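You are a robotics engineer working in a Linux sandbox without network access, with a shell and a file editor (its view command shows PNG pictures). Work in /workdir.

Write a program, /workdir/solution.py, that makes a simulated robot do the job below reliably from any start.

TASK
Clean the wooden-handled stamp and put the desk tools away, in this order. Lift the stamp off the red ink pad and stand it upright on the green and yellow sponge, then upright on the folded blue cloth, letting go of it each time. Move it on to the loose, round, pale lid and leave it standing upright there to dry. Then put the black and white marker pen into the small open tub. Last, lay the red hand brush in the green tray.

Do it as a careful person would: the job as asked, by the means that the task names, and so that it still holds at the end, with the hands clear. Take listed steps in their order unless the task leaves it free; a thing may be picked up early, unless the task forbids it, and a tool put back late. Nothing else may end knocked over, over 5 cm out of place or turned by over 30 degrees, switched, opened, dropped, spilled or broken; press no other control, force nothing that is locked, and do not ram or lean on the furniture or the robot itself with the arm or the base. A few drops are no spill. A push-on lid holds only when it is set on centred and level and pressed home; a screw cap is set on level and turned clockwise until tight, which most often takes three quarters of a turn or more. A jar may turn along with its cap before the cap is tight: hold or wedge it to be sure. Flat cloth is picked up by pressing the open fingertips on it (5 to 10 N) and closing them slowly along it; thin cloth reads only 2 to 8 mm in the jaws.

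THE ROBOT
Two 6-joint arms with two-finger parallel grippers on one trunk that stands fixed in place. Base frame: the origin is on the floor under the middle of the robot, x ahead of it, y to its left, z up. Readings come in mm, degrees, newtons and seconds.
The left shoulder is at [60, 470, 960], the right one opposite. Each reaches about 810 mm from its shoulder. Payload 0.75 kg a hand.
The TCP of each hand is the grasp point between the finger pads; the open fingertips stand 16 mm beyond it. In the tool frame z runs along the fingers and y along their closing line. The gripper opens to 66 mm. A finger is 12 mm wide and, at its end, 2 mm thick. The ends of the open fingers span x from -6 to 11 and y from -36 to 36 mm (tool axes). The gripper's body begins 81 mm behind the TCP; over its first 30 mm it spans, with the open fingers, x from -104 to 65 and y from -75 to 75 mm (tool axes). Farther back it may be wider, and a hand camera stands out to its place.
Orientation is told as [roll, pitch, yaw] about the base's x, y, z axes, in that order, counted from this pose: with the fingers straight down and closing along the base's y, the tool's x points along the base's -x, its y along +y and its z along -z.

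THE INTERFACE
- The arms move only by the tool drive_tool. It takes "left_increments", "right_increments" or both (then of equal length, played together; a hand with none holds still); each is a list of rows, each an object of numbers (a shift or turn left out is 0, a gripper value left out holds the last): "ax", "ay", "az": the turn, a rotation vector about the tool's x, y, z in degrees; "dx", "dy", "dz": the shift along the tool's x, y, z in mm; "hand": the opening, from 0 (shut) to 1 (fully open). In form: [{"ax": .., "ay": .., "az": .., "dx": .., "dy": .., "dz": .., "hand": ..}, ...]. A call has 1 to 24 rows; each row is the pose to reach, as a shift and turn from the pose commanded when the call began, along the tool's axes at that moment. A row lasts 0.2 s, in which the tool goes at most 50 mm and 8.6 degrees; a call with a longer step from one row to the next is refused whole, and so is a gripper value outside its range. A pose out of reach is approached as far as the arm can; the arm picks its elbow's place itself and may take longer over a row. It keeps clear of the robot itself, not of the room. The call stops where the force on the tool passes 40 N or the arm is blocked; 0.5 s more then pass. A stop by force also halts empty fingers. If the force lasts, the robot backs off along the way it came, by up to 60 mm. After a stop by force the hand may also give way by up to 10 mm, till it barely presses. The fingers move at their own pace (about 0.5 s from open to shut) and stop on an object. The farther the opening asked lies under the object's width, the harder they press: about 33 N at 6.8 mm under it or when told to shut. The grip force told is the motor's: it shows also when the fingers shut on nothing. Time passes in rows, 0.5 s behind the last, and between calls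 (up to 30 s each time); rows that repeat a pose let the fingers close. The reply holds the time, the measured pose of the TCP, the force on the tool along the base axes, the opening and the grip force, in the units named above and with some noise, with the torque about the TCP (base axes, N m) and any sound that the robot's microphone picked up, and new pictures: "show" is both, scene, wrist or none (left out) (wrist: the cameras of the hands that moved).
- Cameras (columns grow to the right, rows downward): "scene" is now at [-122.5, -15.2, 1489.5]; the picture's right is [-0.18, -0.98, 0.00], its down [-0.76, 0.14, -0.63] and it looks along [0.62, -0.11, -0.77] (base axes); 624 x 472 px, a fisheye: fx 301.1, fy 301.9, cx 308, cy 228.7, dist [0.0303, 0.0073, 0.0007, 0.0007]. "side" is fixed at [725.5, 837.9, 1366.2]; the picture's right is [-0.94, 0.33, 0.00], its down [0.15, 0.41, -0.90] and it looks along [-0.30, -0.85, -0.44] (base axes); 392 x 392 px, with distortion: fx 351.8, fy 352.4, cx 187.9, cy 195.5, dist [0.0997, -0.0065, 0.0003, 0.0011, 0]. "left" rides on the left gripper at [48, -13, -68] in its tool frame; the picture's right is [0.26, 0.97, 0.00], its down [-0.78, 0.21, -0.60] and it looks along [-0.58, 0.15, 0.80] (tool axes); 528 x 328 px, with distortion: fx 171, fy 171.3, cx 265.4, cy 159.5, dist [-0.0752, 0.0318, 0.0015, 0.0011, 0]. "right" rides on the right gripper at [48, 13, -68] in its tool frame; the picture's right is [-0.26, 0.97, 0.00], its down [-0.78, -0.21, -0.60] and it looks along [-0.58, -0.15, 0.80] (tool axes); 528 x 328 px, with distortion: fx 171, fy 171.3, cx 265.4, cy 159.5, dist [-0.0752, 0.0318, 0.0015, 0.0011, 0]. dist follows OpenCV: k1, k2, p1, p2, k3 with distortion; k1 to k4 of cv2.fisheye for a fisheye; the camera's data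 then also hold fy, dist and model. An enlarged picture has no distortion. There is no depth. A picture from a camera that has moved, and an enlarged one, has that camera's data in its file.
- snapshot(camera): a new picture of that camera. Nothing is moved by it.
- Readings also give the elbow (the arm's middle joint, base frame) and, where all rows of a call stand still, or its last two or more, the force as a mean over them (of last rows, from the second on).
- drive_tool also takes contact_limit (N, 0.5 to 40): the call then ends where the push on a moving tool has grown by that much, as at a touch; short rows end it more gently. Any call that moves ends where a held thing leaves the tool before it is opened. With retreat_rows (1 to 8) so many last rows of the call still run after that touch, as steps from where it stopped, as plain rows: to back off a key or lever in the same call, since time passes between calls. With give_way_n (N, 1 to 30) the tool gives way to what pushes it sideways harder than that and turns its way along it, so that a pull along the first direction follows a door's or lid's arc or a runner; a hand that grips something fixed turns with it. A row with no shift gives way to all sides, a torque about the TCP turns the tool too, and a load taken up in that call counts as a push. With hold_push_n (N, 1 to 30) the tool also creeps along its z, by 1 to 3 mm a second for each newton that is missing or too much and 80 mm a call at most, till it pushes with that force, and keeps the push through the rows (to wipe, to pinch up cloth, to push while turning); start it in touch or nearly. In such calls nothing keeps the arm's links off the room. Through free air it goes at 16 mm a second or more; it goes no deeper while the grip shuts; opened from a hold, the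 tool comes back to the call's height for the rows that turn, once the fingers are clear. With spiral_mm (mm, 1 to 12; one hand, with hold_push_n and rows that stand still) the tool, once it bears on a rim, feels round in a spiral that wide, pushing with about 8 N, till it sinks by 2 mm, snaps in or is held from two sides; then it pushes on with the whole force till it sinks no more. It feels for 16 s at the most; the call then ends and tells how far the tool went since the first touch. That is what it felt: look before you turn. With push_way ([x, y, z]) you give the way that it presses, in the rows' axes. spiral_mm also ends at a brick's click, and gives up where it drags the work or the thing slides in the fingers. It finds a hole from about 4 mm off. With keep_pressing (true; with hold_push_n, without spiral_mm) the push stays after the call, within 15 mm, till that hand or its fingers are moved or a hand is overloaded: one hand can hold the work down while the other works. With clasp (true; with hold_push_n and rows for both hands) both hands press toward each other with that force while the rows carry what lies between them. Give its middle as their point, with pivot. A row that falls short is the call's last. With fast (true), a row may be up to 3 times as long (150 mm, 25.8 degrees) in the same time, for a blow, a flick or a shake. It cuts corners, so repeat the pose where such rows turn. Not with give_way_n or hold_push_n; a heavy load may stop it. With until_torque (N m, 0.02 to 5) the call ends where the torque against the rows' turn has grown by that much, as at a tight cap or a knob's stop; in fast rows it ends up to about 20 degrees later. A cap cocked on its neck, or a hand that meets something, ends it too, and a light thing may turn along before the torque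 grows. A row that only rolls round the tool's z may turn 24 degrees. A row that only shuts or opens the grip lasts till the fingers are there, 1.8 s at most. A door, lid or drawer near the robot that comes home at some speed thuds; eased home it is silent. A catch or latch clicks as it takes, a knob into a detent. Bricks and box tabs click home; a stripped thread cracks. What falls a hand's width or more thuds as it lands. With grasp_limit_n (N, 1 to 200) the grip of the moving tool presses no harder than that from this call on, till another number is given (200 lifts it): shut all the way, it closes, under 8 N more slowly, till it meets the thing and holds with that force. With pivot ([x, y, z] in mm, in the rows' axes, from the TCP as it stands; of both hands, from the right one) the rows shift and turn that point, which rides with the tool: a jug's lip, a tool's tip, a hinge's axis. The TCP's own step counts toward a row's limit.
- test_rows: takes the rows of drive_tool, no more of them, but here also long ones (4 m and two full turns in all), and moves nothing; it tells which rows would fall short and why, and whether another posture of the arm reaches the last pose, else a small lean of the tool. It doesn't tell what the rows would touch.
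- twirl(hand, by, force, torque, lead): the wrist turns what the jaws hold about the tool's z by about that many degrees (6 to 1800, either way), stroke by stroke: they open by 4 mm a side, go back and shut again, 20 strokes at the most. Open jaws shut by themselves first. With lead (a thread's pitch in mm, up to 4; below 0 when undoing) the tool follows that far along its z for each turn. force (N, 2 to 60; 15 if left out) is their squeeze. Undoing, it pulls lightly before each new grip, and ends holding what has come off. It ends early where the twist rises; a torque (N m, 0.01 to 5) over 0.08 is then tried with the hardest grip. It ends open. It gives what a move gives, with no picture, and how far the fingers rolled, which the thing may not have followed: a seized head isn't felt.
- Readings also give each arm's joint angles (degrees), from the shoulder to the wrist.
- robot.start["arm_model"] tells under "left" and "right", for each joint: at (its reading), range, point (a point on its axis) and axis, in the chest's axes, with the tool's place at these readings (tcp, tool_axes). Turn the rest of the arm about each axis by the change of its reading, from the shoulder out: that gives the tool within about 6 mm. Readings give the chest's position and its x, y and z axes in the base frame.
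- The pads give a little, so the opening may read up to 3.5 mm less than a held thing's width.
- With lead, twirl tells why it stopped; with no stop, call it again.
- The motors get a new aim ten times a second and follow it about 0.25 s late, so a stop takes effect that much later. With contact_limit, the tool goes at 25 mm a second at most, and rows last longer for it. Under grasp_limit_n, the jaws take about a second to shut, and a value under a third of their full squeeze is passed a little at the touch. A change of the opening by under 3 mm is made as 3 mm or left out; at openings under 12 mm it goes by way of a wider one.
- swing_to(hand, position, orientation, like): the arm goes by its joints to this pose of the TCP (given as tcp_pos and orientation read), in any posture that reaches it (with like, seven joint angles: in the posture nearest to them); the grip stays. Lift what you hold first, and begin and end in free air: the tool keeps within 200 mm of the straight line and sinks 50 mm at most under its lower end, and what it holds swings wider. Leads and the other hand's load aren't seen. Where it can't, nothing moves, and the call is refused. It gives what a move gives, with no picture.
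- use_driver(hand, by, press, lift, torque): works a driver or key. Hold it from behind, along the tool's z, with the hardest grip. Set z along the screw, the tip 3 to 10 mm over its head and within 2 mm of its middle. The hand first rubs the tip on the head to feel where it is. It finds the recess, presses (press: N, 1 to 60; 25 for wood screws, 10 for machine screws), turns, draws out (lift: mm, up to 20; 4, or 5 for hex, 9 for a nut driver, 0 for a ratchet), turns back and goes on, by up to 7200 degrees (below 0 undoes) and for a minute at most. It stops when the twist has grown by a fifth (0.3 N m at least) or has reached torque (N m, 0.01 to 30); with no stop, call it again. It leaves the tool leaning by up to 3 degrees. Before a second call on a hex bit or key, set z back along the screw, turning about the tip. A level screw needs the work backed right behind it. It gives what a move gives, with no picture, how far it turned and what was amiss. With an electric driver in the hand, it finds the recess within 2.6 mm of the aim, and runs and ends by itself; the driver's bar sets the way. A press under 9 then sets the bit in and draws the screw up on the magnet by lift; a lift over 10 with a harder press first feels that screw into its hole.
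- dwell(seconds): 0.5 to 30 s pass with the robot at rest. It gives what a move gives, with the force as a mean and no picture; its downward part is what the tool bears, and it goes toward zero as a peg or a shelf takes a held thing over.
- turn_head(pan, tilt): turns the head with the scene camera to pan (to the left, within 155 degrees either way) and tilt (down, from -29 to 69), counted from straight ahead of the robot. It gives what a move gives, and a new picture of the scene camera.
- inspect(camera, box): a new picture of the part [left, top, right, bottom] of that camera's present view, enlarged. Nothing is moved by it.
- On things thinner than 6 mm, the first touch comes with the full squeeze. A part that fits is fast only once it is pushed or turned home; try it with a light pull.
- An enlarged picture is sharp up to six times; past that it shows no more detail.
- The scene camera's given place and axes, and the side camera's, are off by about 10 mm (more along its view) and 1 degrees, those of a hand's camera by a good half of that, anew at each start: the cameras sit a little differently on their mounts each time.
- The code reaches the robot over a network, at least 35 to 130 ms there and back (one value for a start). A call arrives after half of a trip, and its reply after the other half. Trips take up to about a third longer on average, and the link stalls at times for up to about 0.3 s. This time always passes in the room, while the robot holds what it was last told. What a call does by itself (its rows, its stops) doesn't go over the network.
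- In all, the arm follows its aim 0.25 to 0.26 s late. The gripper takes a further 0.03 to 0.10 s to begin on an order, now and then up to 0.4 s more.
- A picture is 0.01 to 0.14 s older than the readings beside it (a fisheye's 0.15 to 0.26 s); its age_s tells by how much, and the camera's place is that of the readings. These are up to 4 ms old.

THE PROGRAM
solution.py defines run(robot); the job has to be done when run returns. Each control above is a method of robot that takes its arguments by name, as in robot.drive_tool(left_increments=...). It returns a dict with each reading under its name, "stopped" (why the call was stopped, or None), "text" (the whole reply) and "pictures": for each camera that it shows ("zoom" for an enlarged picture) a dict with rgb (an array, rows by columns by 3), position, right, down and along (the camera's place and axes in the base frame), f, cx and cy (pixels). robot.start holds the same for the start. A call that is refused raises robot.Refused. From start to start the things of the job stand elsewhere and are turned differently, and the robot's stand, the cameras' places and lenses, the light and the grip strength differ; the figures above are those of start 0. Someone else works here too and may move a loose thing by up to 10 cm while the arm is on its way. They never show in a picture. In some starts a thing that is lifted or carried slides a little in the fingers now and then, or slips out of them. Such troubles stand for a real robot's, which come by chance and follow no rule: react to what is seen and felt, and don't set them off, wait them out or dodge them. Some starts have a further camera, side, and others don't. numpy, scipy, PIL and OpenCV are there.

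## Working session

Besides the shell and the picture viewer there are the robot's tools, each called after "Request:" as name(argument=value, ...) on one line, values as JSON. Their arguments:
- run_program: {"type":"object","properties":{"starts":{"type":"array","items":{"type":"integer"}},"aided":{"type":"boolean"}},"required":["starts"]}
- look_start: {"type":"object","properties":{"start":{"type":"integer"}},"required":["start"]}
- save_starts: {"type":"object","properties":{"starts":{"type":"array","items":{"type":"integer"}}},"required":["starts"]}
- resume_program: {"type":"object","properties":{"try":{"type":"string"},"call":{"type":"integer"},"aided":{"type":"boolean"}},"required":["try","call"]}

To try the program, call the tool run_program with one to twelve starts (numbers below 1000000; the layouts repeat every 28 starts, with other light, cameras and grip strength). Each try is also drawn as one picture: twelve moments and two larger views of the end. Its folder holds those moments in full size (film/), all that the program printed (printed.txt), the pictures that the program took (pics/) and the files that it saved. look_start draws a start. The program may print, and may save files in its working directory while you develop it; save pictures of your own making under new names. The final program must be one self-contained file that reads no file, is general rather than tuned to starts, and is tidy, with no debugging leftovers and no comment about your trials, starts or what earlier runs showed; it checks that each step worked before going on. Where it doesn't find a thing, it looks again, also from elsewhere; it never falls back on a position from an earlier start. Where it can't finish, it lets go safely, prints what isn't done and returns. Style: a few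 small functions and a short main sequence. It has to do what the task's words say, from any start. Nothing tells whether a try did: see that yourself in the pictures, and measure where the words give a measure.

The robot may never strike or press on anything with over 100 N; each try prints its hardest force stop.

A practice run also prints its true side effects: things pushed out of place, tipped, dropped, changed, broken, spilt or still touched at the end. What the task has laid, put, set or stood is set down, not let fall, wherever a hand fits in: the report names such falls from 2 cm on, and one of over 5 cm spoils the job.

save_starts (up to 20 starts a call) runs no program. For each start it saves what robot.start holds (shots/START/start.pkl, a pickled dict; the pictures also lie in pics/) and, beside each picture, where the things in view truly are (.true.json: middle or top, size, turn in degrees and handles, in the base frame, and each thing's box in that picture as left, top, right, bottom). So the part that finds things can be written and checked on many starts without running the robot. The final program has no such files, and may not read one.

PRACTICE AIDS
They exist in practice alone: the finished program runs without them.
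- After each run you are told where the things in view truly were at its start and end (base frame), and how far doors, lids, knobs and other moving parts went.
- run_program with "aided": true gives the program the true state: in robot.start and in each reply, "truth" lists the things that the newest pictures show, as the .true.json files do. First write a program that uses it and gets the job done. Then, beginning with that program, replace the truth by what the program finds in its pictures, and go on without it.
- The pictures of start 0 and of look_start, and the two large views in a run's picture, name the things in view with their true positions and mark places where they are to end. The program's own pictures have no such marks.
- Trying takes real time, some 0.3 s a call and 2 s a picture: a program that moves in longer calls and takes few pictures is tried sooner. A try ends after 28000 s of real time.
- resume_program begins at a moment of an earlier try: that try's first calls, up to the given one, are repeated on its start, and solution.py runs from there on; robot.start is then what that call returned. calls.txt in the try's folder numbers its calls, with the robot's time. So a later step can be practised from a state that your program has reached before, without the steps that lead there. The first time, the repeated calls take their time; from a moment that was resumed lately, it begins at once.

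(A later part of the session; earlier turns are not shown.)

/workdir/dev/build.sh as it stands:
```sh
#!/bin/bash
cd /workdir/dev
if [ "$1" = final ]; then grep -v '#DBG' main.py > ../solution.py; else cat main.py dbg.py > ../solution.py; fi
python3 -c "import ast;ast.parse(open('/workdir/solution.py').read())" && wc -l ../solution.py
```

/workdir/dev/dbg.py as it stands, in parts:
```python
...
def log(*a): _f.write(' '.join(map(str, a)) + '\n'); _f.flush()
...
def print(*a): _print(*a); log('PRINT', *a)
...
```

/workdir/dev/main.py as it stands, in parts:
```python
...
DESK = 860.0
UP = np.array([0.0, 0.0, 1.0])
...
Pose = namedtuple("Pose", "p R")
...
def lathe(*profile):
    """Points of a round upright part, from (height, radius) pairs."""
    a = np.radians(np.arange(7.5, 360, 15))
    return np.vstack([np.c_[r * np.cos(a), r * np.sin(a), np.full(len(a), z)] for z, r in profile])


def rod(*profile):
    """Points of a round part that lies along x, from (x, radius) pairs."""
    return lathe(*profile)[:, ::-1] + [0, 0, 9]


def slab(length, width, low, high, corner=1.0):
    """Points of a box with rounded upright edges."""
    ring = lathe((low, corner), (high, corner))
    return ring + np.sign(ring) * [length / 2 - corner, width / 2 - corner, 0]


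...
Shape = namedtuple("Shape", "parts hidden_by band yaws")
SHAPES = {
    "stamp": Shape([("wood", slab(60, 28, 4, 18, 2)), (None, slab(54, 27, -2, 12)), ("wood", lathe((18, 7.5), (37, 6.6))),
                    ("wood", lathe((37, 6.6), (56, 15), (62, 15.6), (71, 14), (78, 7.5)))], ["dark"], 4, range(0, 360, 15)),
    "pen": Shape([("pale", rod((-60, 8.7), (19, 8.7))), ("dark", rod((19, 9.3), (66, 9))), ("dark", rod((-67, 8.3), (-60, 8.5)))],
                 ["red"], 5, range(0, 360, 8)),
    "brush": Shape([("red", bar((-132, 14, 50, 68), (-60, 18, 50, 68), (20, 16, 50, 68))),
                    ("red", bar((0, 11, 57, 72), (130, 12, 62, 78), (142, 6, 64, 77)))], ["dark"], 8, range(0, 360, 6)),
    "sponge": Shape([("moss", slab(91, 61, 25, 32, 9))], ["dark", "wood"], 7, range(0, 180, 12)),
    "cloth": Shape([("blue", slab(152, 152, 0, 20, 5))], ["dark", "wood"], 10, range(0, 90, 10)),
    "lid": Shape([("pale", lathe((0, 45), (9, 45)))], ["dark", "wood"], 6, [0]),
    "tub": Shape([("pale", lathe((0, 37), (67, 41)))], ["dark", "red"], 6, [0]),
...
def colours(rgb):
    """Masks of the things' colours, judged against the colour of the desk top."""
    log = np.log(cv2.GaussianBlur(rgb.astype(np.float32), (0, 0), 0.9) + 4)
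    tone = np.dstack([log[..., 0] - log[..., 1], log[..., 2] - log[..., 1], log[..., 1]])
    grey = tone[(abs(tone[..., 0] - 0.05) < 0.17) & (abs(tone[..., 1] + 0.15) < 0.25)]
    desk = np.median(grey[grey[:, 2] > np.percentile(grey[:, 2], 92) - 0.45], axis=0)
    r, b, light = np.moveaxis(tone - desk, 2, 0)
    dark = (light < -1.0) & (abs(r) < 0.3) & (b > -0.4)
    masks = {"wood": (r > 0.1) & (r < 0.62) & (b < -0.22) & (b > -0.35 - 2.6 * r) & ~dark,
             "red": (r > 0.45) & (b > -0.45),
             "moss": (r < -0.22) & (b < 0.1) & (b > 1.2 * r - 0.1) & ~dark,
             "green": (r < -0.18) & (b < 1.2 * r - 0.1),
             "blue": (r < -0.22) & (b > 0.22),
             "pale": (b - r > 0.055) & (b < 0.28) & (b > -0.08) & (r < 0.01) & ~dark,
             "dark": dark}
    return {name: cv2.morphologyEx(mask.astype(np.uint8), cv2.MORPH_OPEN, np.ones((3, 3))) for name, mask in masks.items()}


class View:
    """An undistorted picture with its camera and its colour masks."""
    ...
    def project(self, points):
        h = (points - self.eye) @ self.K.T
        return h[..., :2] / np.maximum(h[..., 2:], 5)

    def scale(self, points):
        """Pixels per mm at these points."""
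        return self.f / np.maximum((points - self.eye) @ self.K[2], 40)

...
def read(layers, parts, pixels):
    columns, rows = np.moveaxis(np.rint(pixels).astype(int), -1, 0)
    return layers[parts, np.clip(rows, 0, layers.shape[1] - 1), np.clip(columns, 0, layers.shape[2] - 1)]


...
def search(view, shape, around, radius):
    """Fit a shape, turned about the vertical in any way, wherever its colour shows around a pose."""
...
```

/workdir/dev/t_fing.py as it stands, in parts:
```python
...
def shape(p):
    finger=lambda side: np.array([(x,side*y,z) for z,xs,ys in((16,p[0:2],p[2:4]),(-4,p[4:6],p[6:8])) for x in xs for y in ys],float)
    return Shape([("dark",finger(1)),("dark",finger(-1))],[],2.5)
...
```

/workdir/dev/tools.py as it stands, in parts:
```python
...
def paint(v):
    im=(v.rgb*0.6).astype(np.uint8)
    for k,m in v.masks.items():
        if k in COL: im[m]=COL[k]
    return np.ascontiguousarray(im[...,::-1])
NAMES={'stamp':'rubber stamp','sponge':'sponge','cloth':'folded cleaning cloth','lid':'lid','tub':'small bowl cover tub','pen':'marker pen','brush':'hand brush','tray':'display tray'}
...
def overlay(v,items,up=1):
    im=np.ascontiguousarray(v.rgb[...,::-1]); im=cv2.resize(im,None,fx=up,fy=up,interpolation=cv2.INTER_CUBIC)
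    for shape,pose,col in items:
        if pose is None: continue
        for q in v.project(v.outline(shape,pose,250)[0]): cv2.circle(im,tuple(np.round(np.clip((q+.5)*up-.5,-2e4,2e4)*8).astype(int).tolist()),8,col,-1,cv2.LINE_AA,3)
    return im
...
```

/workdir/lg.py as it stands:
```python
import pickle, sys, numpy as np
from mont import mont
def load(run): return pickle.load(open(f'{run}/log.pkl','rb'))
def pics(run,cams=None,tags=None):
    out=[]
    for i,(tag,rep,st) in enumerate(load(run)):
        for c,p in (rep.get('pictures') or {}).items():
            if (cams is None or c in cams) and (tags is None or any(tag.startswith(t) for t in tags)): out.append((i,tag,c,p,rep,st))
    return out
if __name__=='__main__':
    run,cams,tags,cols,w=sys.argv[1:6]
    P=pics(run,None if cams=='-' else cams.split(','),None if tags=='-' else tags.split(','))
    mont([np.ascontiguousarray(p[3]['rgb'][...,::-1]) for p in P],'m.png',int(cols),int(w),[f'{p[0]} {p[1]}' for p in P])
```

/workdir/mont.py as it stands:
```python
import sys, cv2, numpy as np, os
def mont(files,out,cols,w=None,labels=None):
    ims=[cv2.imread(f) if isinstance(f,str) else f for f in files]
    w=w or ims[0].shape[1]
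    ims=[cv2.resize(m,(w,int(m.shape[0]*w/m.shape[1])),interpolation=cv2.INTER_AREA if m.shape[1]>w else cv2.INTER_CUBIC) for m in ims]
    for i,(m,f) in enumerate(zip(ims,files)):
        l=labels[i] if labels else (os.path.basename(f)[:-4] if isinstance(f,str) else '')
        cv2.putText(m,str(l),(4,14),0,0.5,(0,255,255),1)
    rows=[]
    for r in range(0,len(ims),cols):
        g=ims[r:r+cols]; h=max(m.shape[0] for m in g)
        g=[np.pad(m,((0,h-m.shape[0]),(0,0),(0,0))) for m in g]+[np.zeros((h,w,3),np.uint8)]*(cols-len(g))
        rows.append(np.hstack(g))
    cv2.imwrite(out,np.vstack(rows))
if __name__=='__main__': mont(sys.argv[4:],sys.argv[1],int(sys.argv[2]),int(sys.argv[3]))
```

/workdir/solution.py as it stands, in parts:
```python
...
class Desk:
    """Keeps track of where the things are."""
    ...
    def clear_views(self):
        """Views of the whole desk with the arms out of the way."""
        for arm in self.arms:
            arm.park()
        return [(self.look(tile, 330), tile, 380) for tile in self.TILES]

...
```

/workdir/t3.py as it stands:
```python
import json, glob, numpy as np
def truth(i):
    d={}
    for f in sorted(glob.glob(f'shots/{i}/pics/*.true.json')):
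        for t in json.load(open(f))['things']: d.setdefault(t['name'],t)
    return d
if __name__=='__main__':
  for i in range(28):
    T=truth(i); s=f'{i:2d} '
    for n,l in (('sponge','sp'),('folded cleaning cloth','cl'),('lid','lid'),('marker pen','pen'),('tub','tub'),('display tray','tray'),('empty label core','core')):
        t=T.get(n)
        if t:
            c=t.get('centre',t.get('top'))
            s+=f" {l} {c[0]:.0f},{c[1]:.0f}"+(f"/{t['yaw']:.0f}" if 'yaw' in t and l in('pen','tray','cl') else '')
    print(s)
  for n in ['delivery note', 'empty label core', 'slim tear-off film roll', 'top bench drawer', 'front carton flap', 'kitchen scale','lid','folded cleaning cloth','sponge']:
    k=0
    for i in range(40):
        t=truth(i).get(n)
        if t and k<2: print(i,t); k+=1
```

View /workdir/m.png

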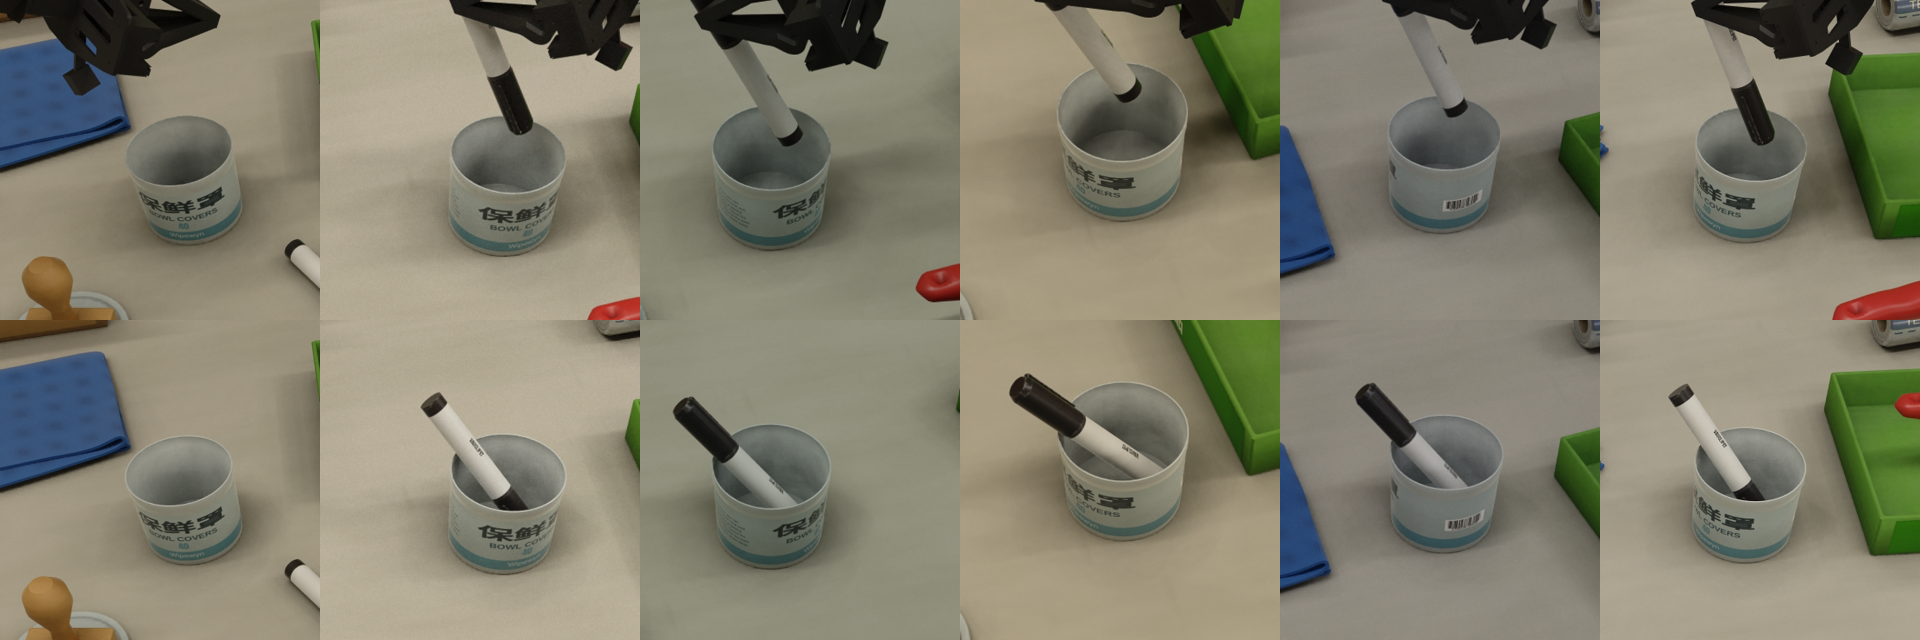

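```bash
cd /workdir && dev/build.sh && cat >> solution.py <<'EOF'
def _run(robot):
    desk = Desk(robot); desk.clear_views()
EOF
```

```text
679 ../solution.py
```

Request:
run_program(starts=[5,8,15,2,22,27], aided=true)

```text
start 5: the program ran to its end; ended at 8 s after 6 calls; force stops 0; side effects: none; picture: runs/008_start5/film.png
truly, at the start (base frame, mm): rubber stamp middle [324.0, 124.0, 913.0], turned -90.0 degrees; sponge middle [514.0, 187.0, 876.0]; folded cleaning cloth middle [612.0, -5.0, 870.0], turned -142.0 degrees; lid middle [340.0, -36.0, 865.0], turned -90.0 degrees; marker pen middle [330.0, -291.0, 869.0], turned 85.0 degrees; tub top [416.0, -190.0, 864.0], turned -47.0 degrees; hand brush middle [271.0, -384.0, 899.0], turned -93.0 degrees; display tray top [478.0, -564.0, 864.0], turned 113.0 degrees; small bowl cover tub middle [416.0, -190.0, 894.0], turned -47.0 degrees; delivery note middle [470.0, 324.0, 860.0], turned -90.0 degrees; kitchen scale middle [605.0, 499.0, 869.0], turned 0.0 degrees; empty label core middle [580.0, 304.0, 891.0], turned -90.0 degrees
truly, at the end (base frame, mm): rubber stamp middle [324.0, 124.0, 913.0], turned -90.0 degrees; sponge middle [514.0, 187.0, 876.0]; folded cleaning cloth middle [612.0, -5.0, 870.0], turned -142.0 degrees; lid middle [340.0, -36.0, 865.0], turned -90.0 degrees; marker pen middle [330.0, -291.0, 869.0], turned 85.0 degrees; tub top [416.0, -190.0, 864.0], turned -47.0 degrees; hand brush middle [271.0, -384.0, 899.0], turned -93.0 degrees; display tray top [478.0, -564.0, 864.0], turned 113.0 degrees; delivery note middle [470.0, 324.0, 860.0], turned -90.0 degrees; kitchen scale middle [605.0, 499.0, 869.0], turned 0.0 degrees

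start 8: the program ran to its end; ended at 11 s after 7 calls; force stops 0; side effects: none; picture: runs/008_start8/film.png
truly, at the start (base frame, mm): rubber stamp middle [424.0, 296.0, 913.0], turned -90.0 degrees; sponge middle [735.0, 362.0, 876.0]; folded cleaning cloth middle [666.0, 156.0, 870.0], turned 133.0 degrees; lid middle [440.0, 136.0, 865.0], turned -90.0 degrees; marker pen middle [381.0, -114.0, 869.0], turned 92.0 degrees; tub top [428.0, 21.0, 864.0], turned 112.0 degrees; hand brush middle [383.0, -387.0, 899.0], turned 79.0 degrees; display tray top [619.0, -284.0, 864.0], turned -83.0 degrees; small bowl cover tub middle [428.0, 21.0, 894.0], turned 112.0 degrees; ink pad middle [460.0, 296.0, 868.0], turned -90.0 degrees
truly, at the end (base frame, mm): rubber stamp middle [424.0, 296.0, 913.0], turned -90.0 degrees; sponge middle [735.0, 362.0, 876.0]; folded cleaning cloth middle [666.0, 156.0, 870.0], turned 133.0 degrees; lid middle [440.0, 136.0, 865.0], turned -90.0 degrees; marker pen middle [381.0, -114.0, 869.0], turned 92.0 degrees; tub top [428.0, 21.0, 864.0], turned 112.0 degrees; hand brush middle [383.0, -387.0, 899.0], turned 79.0 degrees; display tray top [619.0, -284.0, 864.0], turned -83.0 degrees; delivery note middle [570.0, 496.0, 860.0], turned -90.0 degrees; ink pad middle [460.0, 296.0, 868.0], turned -90.0 degrees

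start 15: the program ran to its end; ended at 7 s after 6 calls; force stops 0; side effects: none; picture: runs/008_start15/film.png
truly, at the start (base frame, mm): rubber stamp middle [274.0, 124.0, 913.0], turned -90.0 degrees; sponge middle [517.0, 177.0, 876.0]; folded cleaning cloth middle [460.0, -6.0, 870.0], turned 0.0 degrees; lid middle [290.0, -36.0, 865.0], turned -90.0 degrees; marker pen middle [270.0, -206.0, 869.0], turned -90.0 degrees; tub top [492.0, -232.0, 864.0], turned 103.0 degrees; hand brush middle [280.0, -375.0, 899.0], turned -90.0 degrees; display tray top [436.0, -533.0, 864.0], turned 102.0 degrees; delivery note middle [420.0, 324.0, 860.0], turned -90.0 degrees; small bowl cover tub middle [492.0, -232.0, 894.0], turned 103.0 degrees; kitchen scale middle [555.0, 499.0, 869.0], turned 0.0 degrees; empty label core middle [530.0, 304.0, 891.0], turned -90.0 degrees; display tray middle [436.0, -533.0, 880.0], turned 102.0 degrees
truly, at the end (base frame, mm): rubber stamp middle [274.0, 124.0, 913.0], turned -90.0 degrees; sponge middle [517.0, 177.0, 876.0]; folded cleaning cloth middle [460.0, -6.0, 870.0], turned 0.0 degrees; lid middle [290.0, -36.0, 865.0], turned -90.0 degrees; marker pen middle [270.0, -206.0, 869.0], turned -90.0 degrees; tub top [492.0, -232.0, 864.0], turned 103.0 degrees; hand brush middle [280.0, -375.0, 899.0], turned -90.0 degrees; display tray top [436.0, -533.0, 864.0], turned 102.0 degrees; kitchen scale middle [555.0, 499.0, 869.0], turned 0.0 degrees; delivery note middle [420.0, 324.0, 860.0], turned -90.0 degrees; empty label core middle [530.0, 304.0, 891.0], turned -90.0 degrees
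truly, parts that move: kitchen scale tare button slides from 0 (shut) to 2 (open) mm: -0 at the start, -0 to -0 on the way, -0 at the end

start 2: the program ran to its end; ended at 7 s after 6 calls; force stops 0; side effects: none; picture: runs/008_start2/film.png
truly, at the start (base frame, mm): rubber stamp middle [274.0, 88.0, 913.0], turned -90.0 degrees; sponge middle [521.0, 146.0, 876.0]; folded cleaning cloth middle [548.0, -30.0, 870.0], turned 97.0 degrees; lid middle [290.0, -72.0, 865.0], turned -90.0 degrees; marker pen middle [219.0, -340.0, 869.0], turned -91.0 degrees; tub top [440.0, -272.0, 864.0], turned -80.0 degrees; hand brush middle [280.0, -411.0, 899.0], turned -90.0 degrees; display tray top [418.0, -567.0, 864.0], turned 84.0 degrees; small bowl cover tub middle [440.0, -272.0, 894.0], turned -80.0 degrees; kitchen scale middle [555.0, 463.0, 869.0], turned 0.0 degrees; delivery note middle [420.0, 288.0, 860.0], turned -90.0 degrees; empty label core middle [530.0, 268.0, 891.0], turned -90.0 degrees; display tray middle [418.0, -567.0, 880.0], turned 84.0 degrees; print key middle [693.0, 362.0, 901.0], slid to -0.0 (shut 0.0, open 4.0); clear key middle [693.0, 304.0, 901.0], slid to -0.0 (shut 0.0, open 4.0); top bench drawer middle [431.0, 302.0, 728.0], slid to 0.0 (shut 0.0, open 400.0)
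truly, at the end (base frame, mm): rubber stamp middle [274.0, 88.0, 913.0], turned -90.0 degrees; sponge middle [521.0, 146.0, 876.0]; folded cleaning cloth middle [548.0, -30.0, 870.0], turned 97.0 degrees; lid middle [290.0, -72.0, 865.0], turned -90.0 degrees; marker pen middle [219.0, -340.0, 869.0], turned -91.0 degrees; tub top [440.0, -272.0, 864.0], turned -80.0 degrees; hand brush middle [280.0, -411.0, 899.0], turned -90.0 degrees; display tray top [418.0, -567.0, 864.0], turned 84.0 degrees; kitchen scale middle [555.0, 463.0, 869.0], turned 0.0 degrees; delivery note middle [420.0, 288.0, 860.0], turned -90.0 degrees; empty label core middle [530.0, 268.0, 891.0], turned -90.0 degrees
truly, parts that move: print key slides from 0 (shut) to 4 (open) mm: -0 at the start, -0 to -0 on the way, -0 at the end; clear key slides from 0 (shut) to 4 (open) mm: -0 at the start, -0 to -0 on the way, -0 at the end; top bench drawer slides from 0 (shut) to 400 (open) mm: 0 at the start, 0 to 0 on the way, 0 at the end; kitchen scale tare button slides from 0 (shut) to 2 (open) mm: -0 at the start, -0 to -0 on the way, -0 at the end

start 22: the program ran to its end; ended at 7 s after 6 calls; force stops 0; side effects: none; picture: runs/008_start22/film.png
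truly, at the start (base frame, mm): rubber stamp middle [274.0, 71.0, 913.0], turned -90.0 degrees; sponge middle [519.0, 164.0, 876.0]; folded cleaning cloth middle [568.0, -60.0, 870.0], turned -96.0 degrees; lid middle [290.0, -89.0, 865.0], turned -90.0 degrees; marker pen middle [252.0, -326.0, 869.0], turned 112.0 degrees; tub top [445.0, -254.0, 864.0], turned 84.0 degrees; hand brush middle [315.0, -644.0, 899.0], turned 90.0 degrees; display tray top [450.0, -489.0, 864.0], turned -90.0 degrees; small bowl cover tub middle [445.0, -254.0, 894.0], turned 84.0 degrees; display tray middle [450.0, -489.0, 880.0], turned -90.0 degrees; delivery note middle [420.0, 271.0, 860.0], turned -90.0 degrees; kitchen scale middle [555.0, 446.0, 869.0], turned 0.0 degrees; empty label core middle [530.0, 251.0, 891.0], turned -90.0 degrees; kitchen scale tare button middle [610.0, 360.0, 879.0], slid to -0.0 (shut 0.0, open 2.0)
truly, at the end (base frame, mm): rubber stamp middle [274.0, 71.0, 913.0], turned -90.0 degrees; sponge middle [519.0, 164.0, 876.0]; folded cleaning cloth middle [568.0, -60.0, 870.0], turned -96.0 degrees; lid middle [290.0, -89.0, 865.0], turned -90.0 degrees; marker pen middle [252.0, -326.0, 869.0], turned 112.0 degrees; tub top [445.0, -254.0, 864.0], turned 84.0 degrees; hand brush middle [315.0, -644.0, 899.0], turned 90.0 degrees; display tray top [450.0, -489.0, 864.0], turned -90.0 degrees; kitchen scale middle [555.0, 446.0, 869.0], turned 0.0 degrees; delivery note middle [420.0, 271.0, 860.0], turned -90.0 degrees
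truly, parts that move: kitchen scale tare button slides from 0 (shut) to 2 (open) mm: -0 at the start, -0 to -0 on the way, -0 at the end

start 27: the program ran to its end; ended at 10 s after 6 calls; force stops 0; side effects: none; picture: runs/008_start27/film.png
truly, at the start (base frame, mm): rubber stamp middle [274.0, 179.0, 913.0], turned -90.0 degrees; sponge middle [571.0, 244.0, 876.0]; folded cleaning cloth middle [583.0, 16.0, 870.0], turned 82.0 degrees; lid middle [290.0, 19.0, 865.0], turned -90.0 degrees; marker pen middle [267.0, -108.0, 869.0], turned -72.0 degrees; tub top [373.0, -138.0, 864.0], turned 120.0 degrees; hand brush middle [236.0, -414.0, 899.0], turned 102.0 degrees; display tray top [462.0, -445.0, 864.0], turned 74.0 degrees; small bowl cover tub middle [373.0, -138.0, 894.0], turned 120.0 degrees; ink pad middle [310.0, 179.0, 868.0], turned -90.0 degrees; display tray middle [462.0, -445.0, 880.0], turned 74.0 degrees; delivery note middle [420.0, 379.0, 860.0], turned -90.0 degrees; front carton flap middle [694.0, 105.0, 1007.0], turned to 128.0 degrees (shut 0.0, open 150.0); empty label core middle [530.0, 359.0, 891.0], turned -90.0 degrees
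truly, at the end (base frame, mm): rubber stamp middle [274.0, 179.0, 913.0], turned -90.0 degrees; sponge middle [571.0, 244.0, 876.0]; folded cleaning cloth middle [583.0, 16.0, 870.0], turned 82.0 degrees; lid middle [290.0, 19.0, 865.0], turned -90.0 degrees; marker pen middle [267.0, -108.0, 869.0], turned -72.0 degrees; tub top [373.0, -138.0, 864.0], turned 120.0 degrees; hand brush middle [236.0, -414.0, 899.0], turned 102.0 degrees; display tray top [462.0, -445.0, 864.0], turned 74.0 degrees; delivery note middle [420.0, 379.0, 860.0], turned -90.0 degrees; kitchen scale middle [555.0, 554.0, 869.0], turned 0.0 degrees; empty label core middle [530.0, 359.0, 891.0], turned -90.0 degrees
truly, parts that move: front carton flap turns from 0 (shut) to 150 (open) degrees: 128 at the start, 128 to 128 on the way, 128 at the end; kitchen scale tare button slides from 0 (shut) to 2 (open) mm: -0 at the start, -0 to -0 on the way, -0 at the end
```

```bash
cd /workdir/dev && cat >> tools.py <<'EOF'
def load_main(ns):
    exec(''.join(l for l in open('/workdir/dev/main.py') if '#DBG' not in l or 'self.rgb' in l),ns)
def load2(run):
    import pickle
    return pickle.load(open(f'{run}/log.pkl','rb'))
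def crop(im,c,w):
    c=np.clip(np.array(c).astype(int),0,np.array(im.shape[1::-1])); im=np.pad(im,((w,w),(w,w),(0,0))); return im[c[1]:c[1]+2*w,c[0]:c[0]+2*w].copy()
EOF
sed -i 's/im\[m\]=COL\[k\]/im[m>0]=COL[k]/' tools.py
cat > t_survey.py <<'EOF'
from tools import *
import time,sys,glob
from t3 import truth
import os; os.chdir('/workdir')
load_main(globals())
ims=[]; show=sys.argv[2].split(',') if len(sys.argv)>2 else []
for run_ in sorted(glob.glob(sys.argv[1])):
    r=int(run_.split('start')[1]); L,_=load2(run_); T=truth(r%28)
    if 'small bowl cover tub' not in T: T['small bowl cover tub']=T['tub']
    views=[(View(rep['pictures']['zoom']),t,380) for rep,t in zip([rep for n,rep,kw in L if n=='inspect'],Desk.TILES)]; out=f'{r}: '; t0=time.time()
    for n in SHAPES:
        F=[(*search(v,SHAPES[n],Pose(np.r_[p[:2],DESK+14*(n=='stamp')],np.eye(3)),rad),v) for v,p,rad in views]
        s,P,v=max(F,key=lambda f:f[0])
        t=T[NAMES[n]]; c=np.array(t.get('centre',t.get('top')))
        wrong=max([f[0] for f in F if f[1] is not None and np.hypot(*(f[1].p-c)[:2])>45]+[0])
        out+=f'{n} {s:.2f}/{wrong:.2f} {None if P is None else np.round(P.p-c)[:2].astype(int)} | '
        if n in show:
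            v=min(views,key=lambda w:abs(w[1][1]-c[1]))[0] if P is None or np.hypot(*(P.p-c)[:2])>45 else v
            w=int(v.scale(c)*(190 if n in('tray','brush') else 120 if n=='cloth' else 80))
            a=crop(overlay(v,[(SHAPES[n],P,(0,255,0))],2),2*v.project(c),2*w); b=cv2.resize(crop(paint(v),v.project(c),w),a.shape[:2]); ims.append(np.vstack([a[w//2:-w//2],b[w//2:-w//2]]))
    print(out,round(time.time()-t0,1))
k=len(show)
if ims: mont([ims[i] for j in range(k) for i in range(j,len(ims),k)],'m.png',len(ims)//k,280,['']*len(ims))
EOF
python3 t_survey.py 'runs/008*' cloth,sponge,pen
```

```text
15: stamp 0.88/0.07 [27 -2] | pen 0.72/0.27 [35 -2] | brush 0.96/0.00 [32 -6] | sponge 1.00/0.02 [34  3] | cloth 0.81/0.00 [35  5] | lid 1.00/0.32 [39 -2] | tub 0.97/0.10 [32  0] | tray 0.83/0.00 [31  4] |  10.4
2: stamp 0.88/0.00 [ -8 -13] | pen 0.35/0.06 [-18  -3] | brush 0.83/0.00 [-23  -8] | sponge 1.00/0.00 [ -3 -19] | cloth 0.39/0.00 [-13 -17] | lid 1.00/0.36 [  0 -13] | tub 0.84/0.00 [-14 -16] | tray 0.79/0.00 [-24 -13] |  9.3
22: stamp 0.89/0.00 [3 0] | pen 0.77/0.28 [ 4 -7] | brush 0.92/0.00 [0 2] | sponge 1.00/0.00 [10  1] | cloth 0.56/0.00 [-6 -2] | lid 1.00/0.72 [ 9 -3] | tub 0.97/0.01 [-1 -3] | tray 0.73/0.00 [-5 -1] |  8.7
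27: stamp 0.86/0.00 [-13  -8] | pen 0.68/0.08 [-11  -8] | brush 0.95/0.00 [-20   5] | sponge 1.00/0.02 [-4 -7] | cloth 0.51/0.00 [-12  -9] | lid 1.00/0.20 [-4 -5] | tub 0.98/0.09 [-16  -5] | tray 0.98/0.00 [-17  -5] |  8.3
5: stamp 0.83/0.04 [-6 14] | pen 0.48/0.18 [-6 24] | brush 0.70/0.00 [-3 35] | sponge 1.00/0.04 [ 2 20] | cloth 0.53/0.00 [-6 27] | lid 1.00/0.22 [13 19] | tub 0.92/0.07 [ 7 21] | tray 0.97/0.00 [10 31] |  9.8
8: stamp 0.60/0.17 [ 3 -7] | pen 0.17/0.08 [ 3 -4] | brush 0.88/0.00 [3 6] | sponge 1.00/0.14 [24  1] | cloth 0.79/0.00 [19 -3] | lid 1.00/0.10 [25  0] | tub 0.91/0.03 [ 9 -4] | tray 0.91/0.00 [ 2 -3] |  7.5
```

View /workdir/m.png

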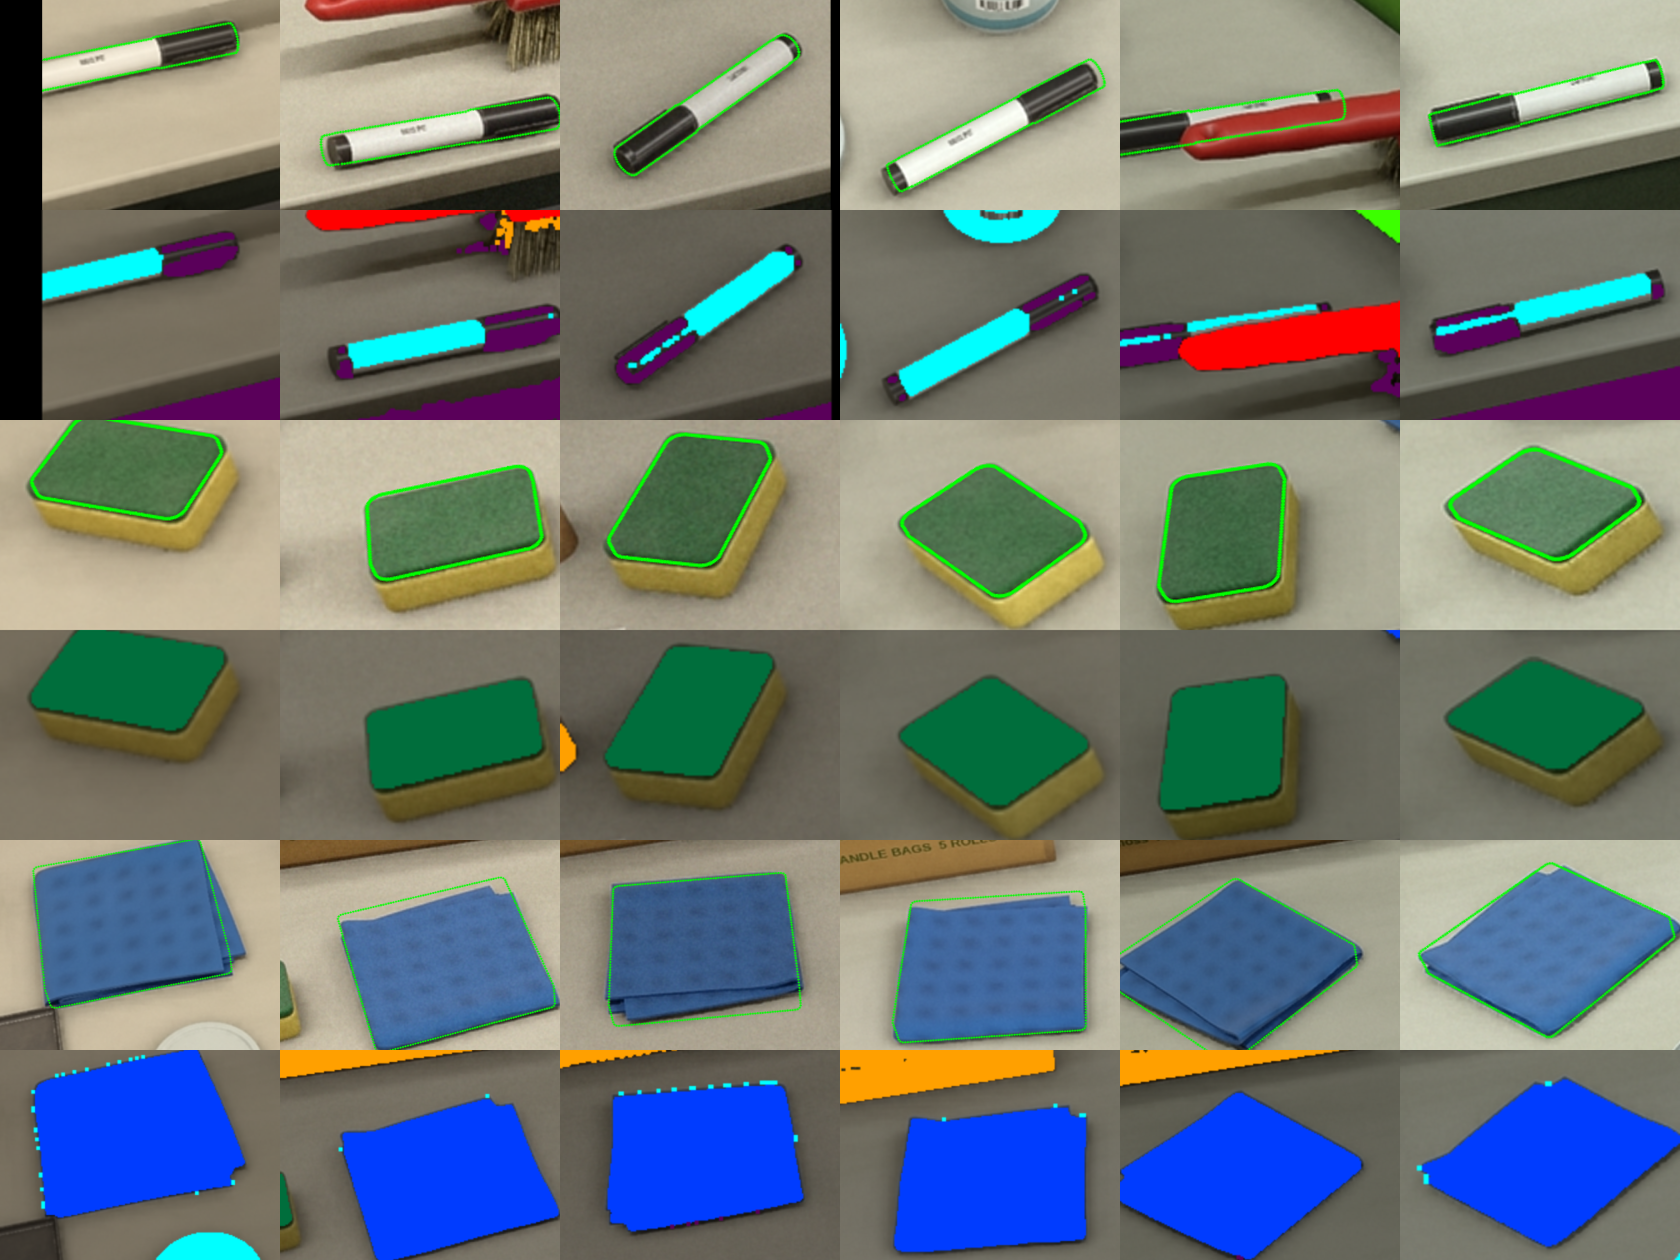

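```bash
cd /workdir/dev && python3 - <<'EOF'
s=open('main.py').read()
s=s.replace('''Shape([("pale", rod((-60, 8.7), (19, 8.7))), ("dark", rod((19, 9.3), (66, 9))), ("dark", rod((-67, 8.3), (-60, 8.5)))],''','''Shape([("pale", rod((-59, 7.3), (19, 7.3)) + 1.5 * UP), ("sooty", rod((19, 9), (66, 9))), ("sooty", rod((-66, 8), (-59, 8)))],''')
s=s.replace('slab(91, 61, 25, 32, 9)','slab(90, 60, 29, 32, 9)').replace('''slab(152, 152, 0, 20, 5))], ["dark", "wood"], 10''','''slab(146, 146, 4, 20, 10))], ["dark", "wood"], 15''').replace('lathe((0, 45), (9, 45))','lathe((6, 45), (9, 45))')
s=s.replace('''             "dark": dark}
''','''             "sooty": cv2.morphologyEx(np.uint8((light < -0.75) & (abs(r) < 0.3) & (b > -0.25)), cv2.MORPH_CLOSE, np.ones((5, 5))),
             "dark": dark}
''')
open('main.py','w').write(s)
s=open('t_survey.py').read()
s=s.replace("        if n in show:","        if wrong>0.4: print('   wrong',n,[np.round(f[1].p) for f in F if f[0]==wrong])\n        if n in show:")
open('t_survey.py','w').write(s)
EOF
python3 t_survey.py 'runs/008*' lid,stamp,tub,pen
```

```text
15: stamp 0.88/0.07 [27 -2] | pen 0.87/0.37 [34 -2] | brush 0.96/0.00 [32 -6] | sponge 1.00/0.11 [13 -3] | cloth 0.83/0.00 [24  7] | lid 1.00/0.32 [29 -2] | tub 0.97/0.10 [32  0] | tray 0.83/0.00 [31  4] |  9.2
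   wrong lid [array([286., -84., 846.]), array([ 481., -314.,  851.])]
2: stamp 0.88/0.00 [ -8 -13] | pen 0.74/0.35 [-16  -7] | brush 0.83/0.00 [-23  -8] | sponge 1.00/0.04 [-14 -21] | cloth 0.94/0.00 [-30 -16] | lid 1.00/1.00 [ -4 -12] | tub 0.84/0.00 [-14 -16] | tray 0.79/0.00 [-24 -13] |  8.5
   wrong lid [array([ 495., -277.,  877.])]
22: stamp 0.89/0.00 [3 0] | pen 0.81/0.32 [-1 -4] | brush 0.92/0.00 [0 2] | sponge 1.00/0.00 [-11  -5] | cloth 0.97/0.00 [1 0] | lid 1.00/0.88 [ 0 -2] | tub 0.97/0.01 [-1 -3] | tray 0.73/0.00 [-5 -1] |  8.3
27: stamp 0.86/0.00 [-13  -8] | pen 0.92/0.15 [-14  -3] | brush 0.95/0.00 [-20   5] | sponge 1.00/0.02 [-23 -14] | cloth 0.96/0.00 [-33  -9] | lid 1.00/0.22 [-12  -5] | tub 0.98/0.09 [-16  -5] | tray 0.98/0.00 [-17  -5] |  8.4
5: stamp 0.83/0.04 [-6 14] | pen 0.53/0.21 [-6 25] | brush 0.70/0.00 [-3 35] | sponge 1.00/0.14 [-17  14] | cloth 0.95/0.00 [-15  22] | lid 1.00/0.24 [ 7 19] | tub 0.92/0.07 [ 7 21] | tray 0.97/0.00 [10 31] |  9.4
8: stamp 0.60/0.17 [ 3 -7] | pen 0.82/0.20 [ 6 -5] | brush 0.88/0.00 [3 6] | sponge 1.00/0.19 [ -7 -12] | cloth 0.98/0.00 [-10  -9] | lid 1.00/0.14 [11 -4] | tub 0.91/0.03 [ 9 -4] | tray 0.91/0.00 [ 2 -3] |  7.4
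```

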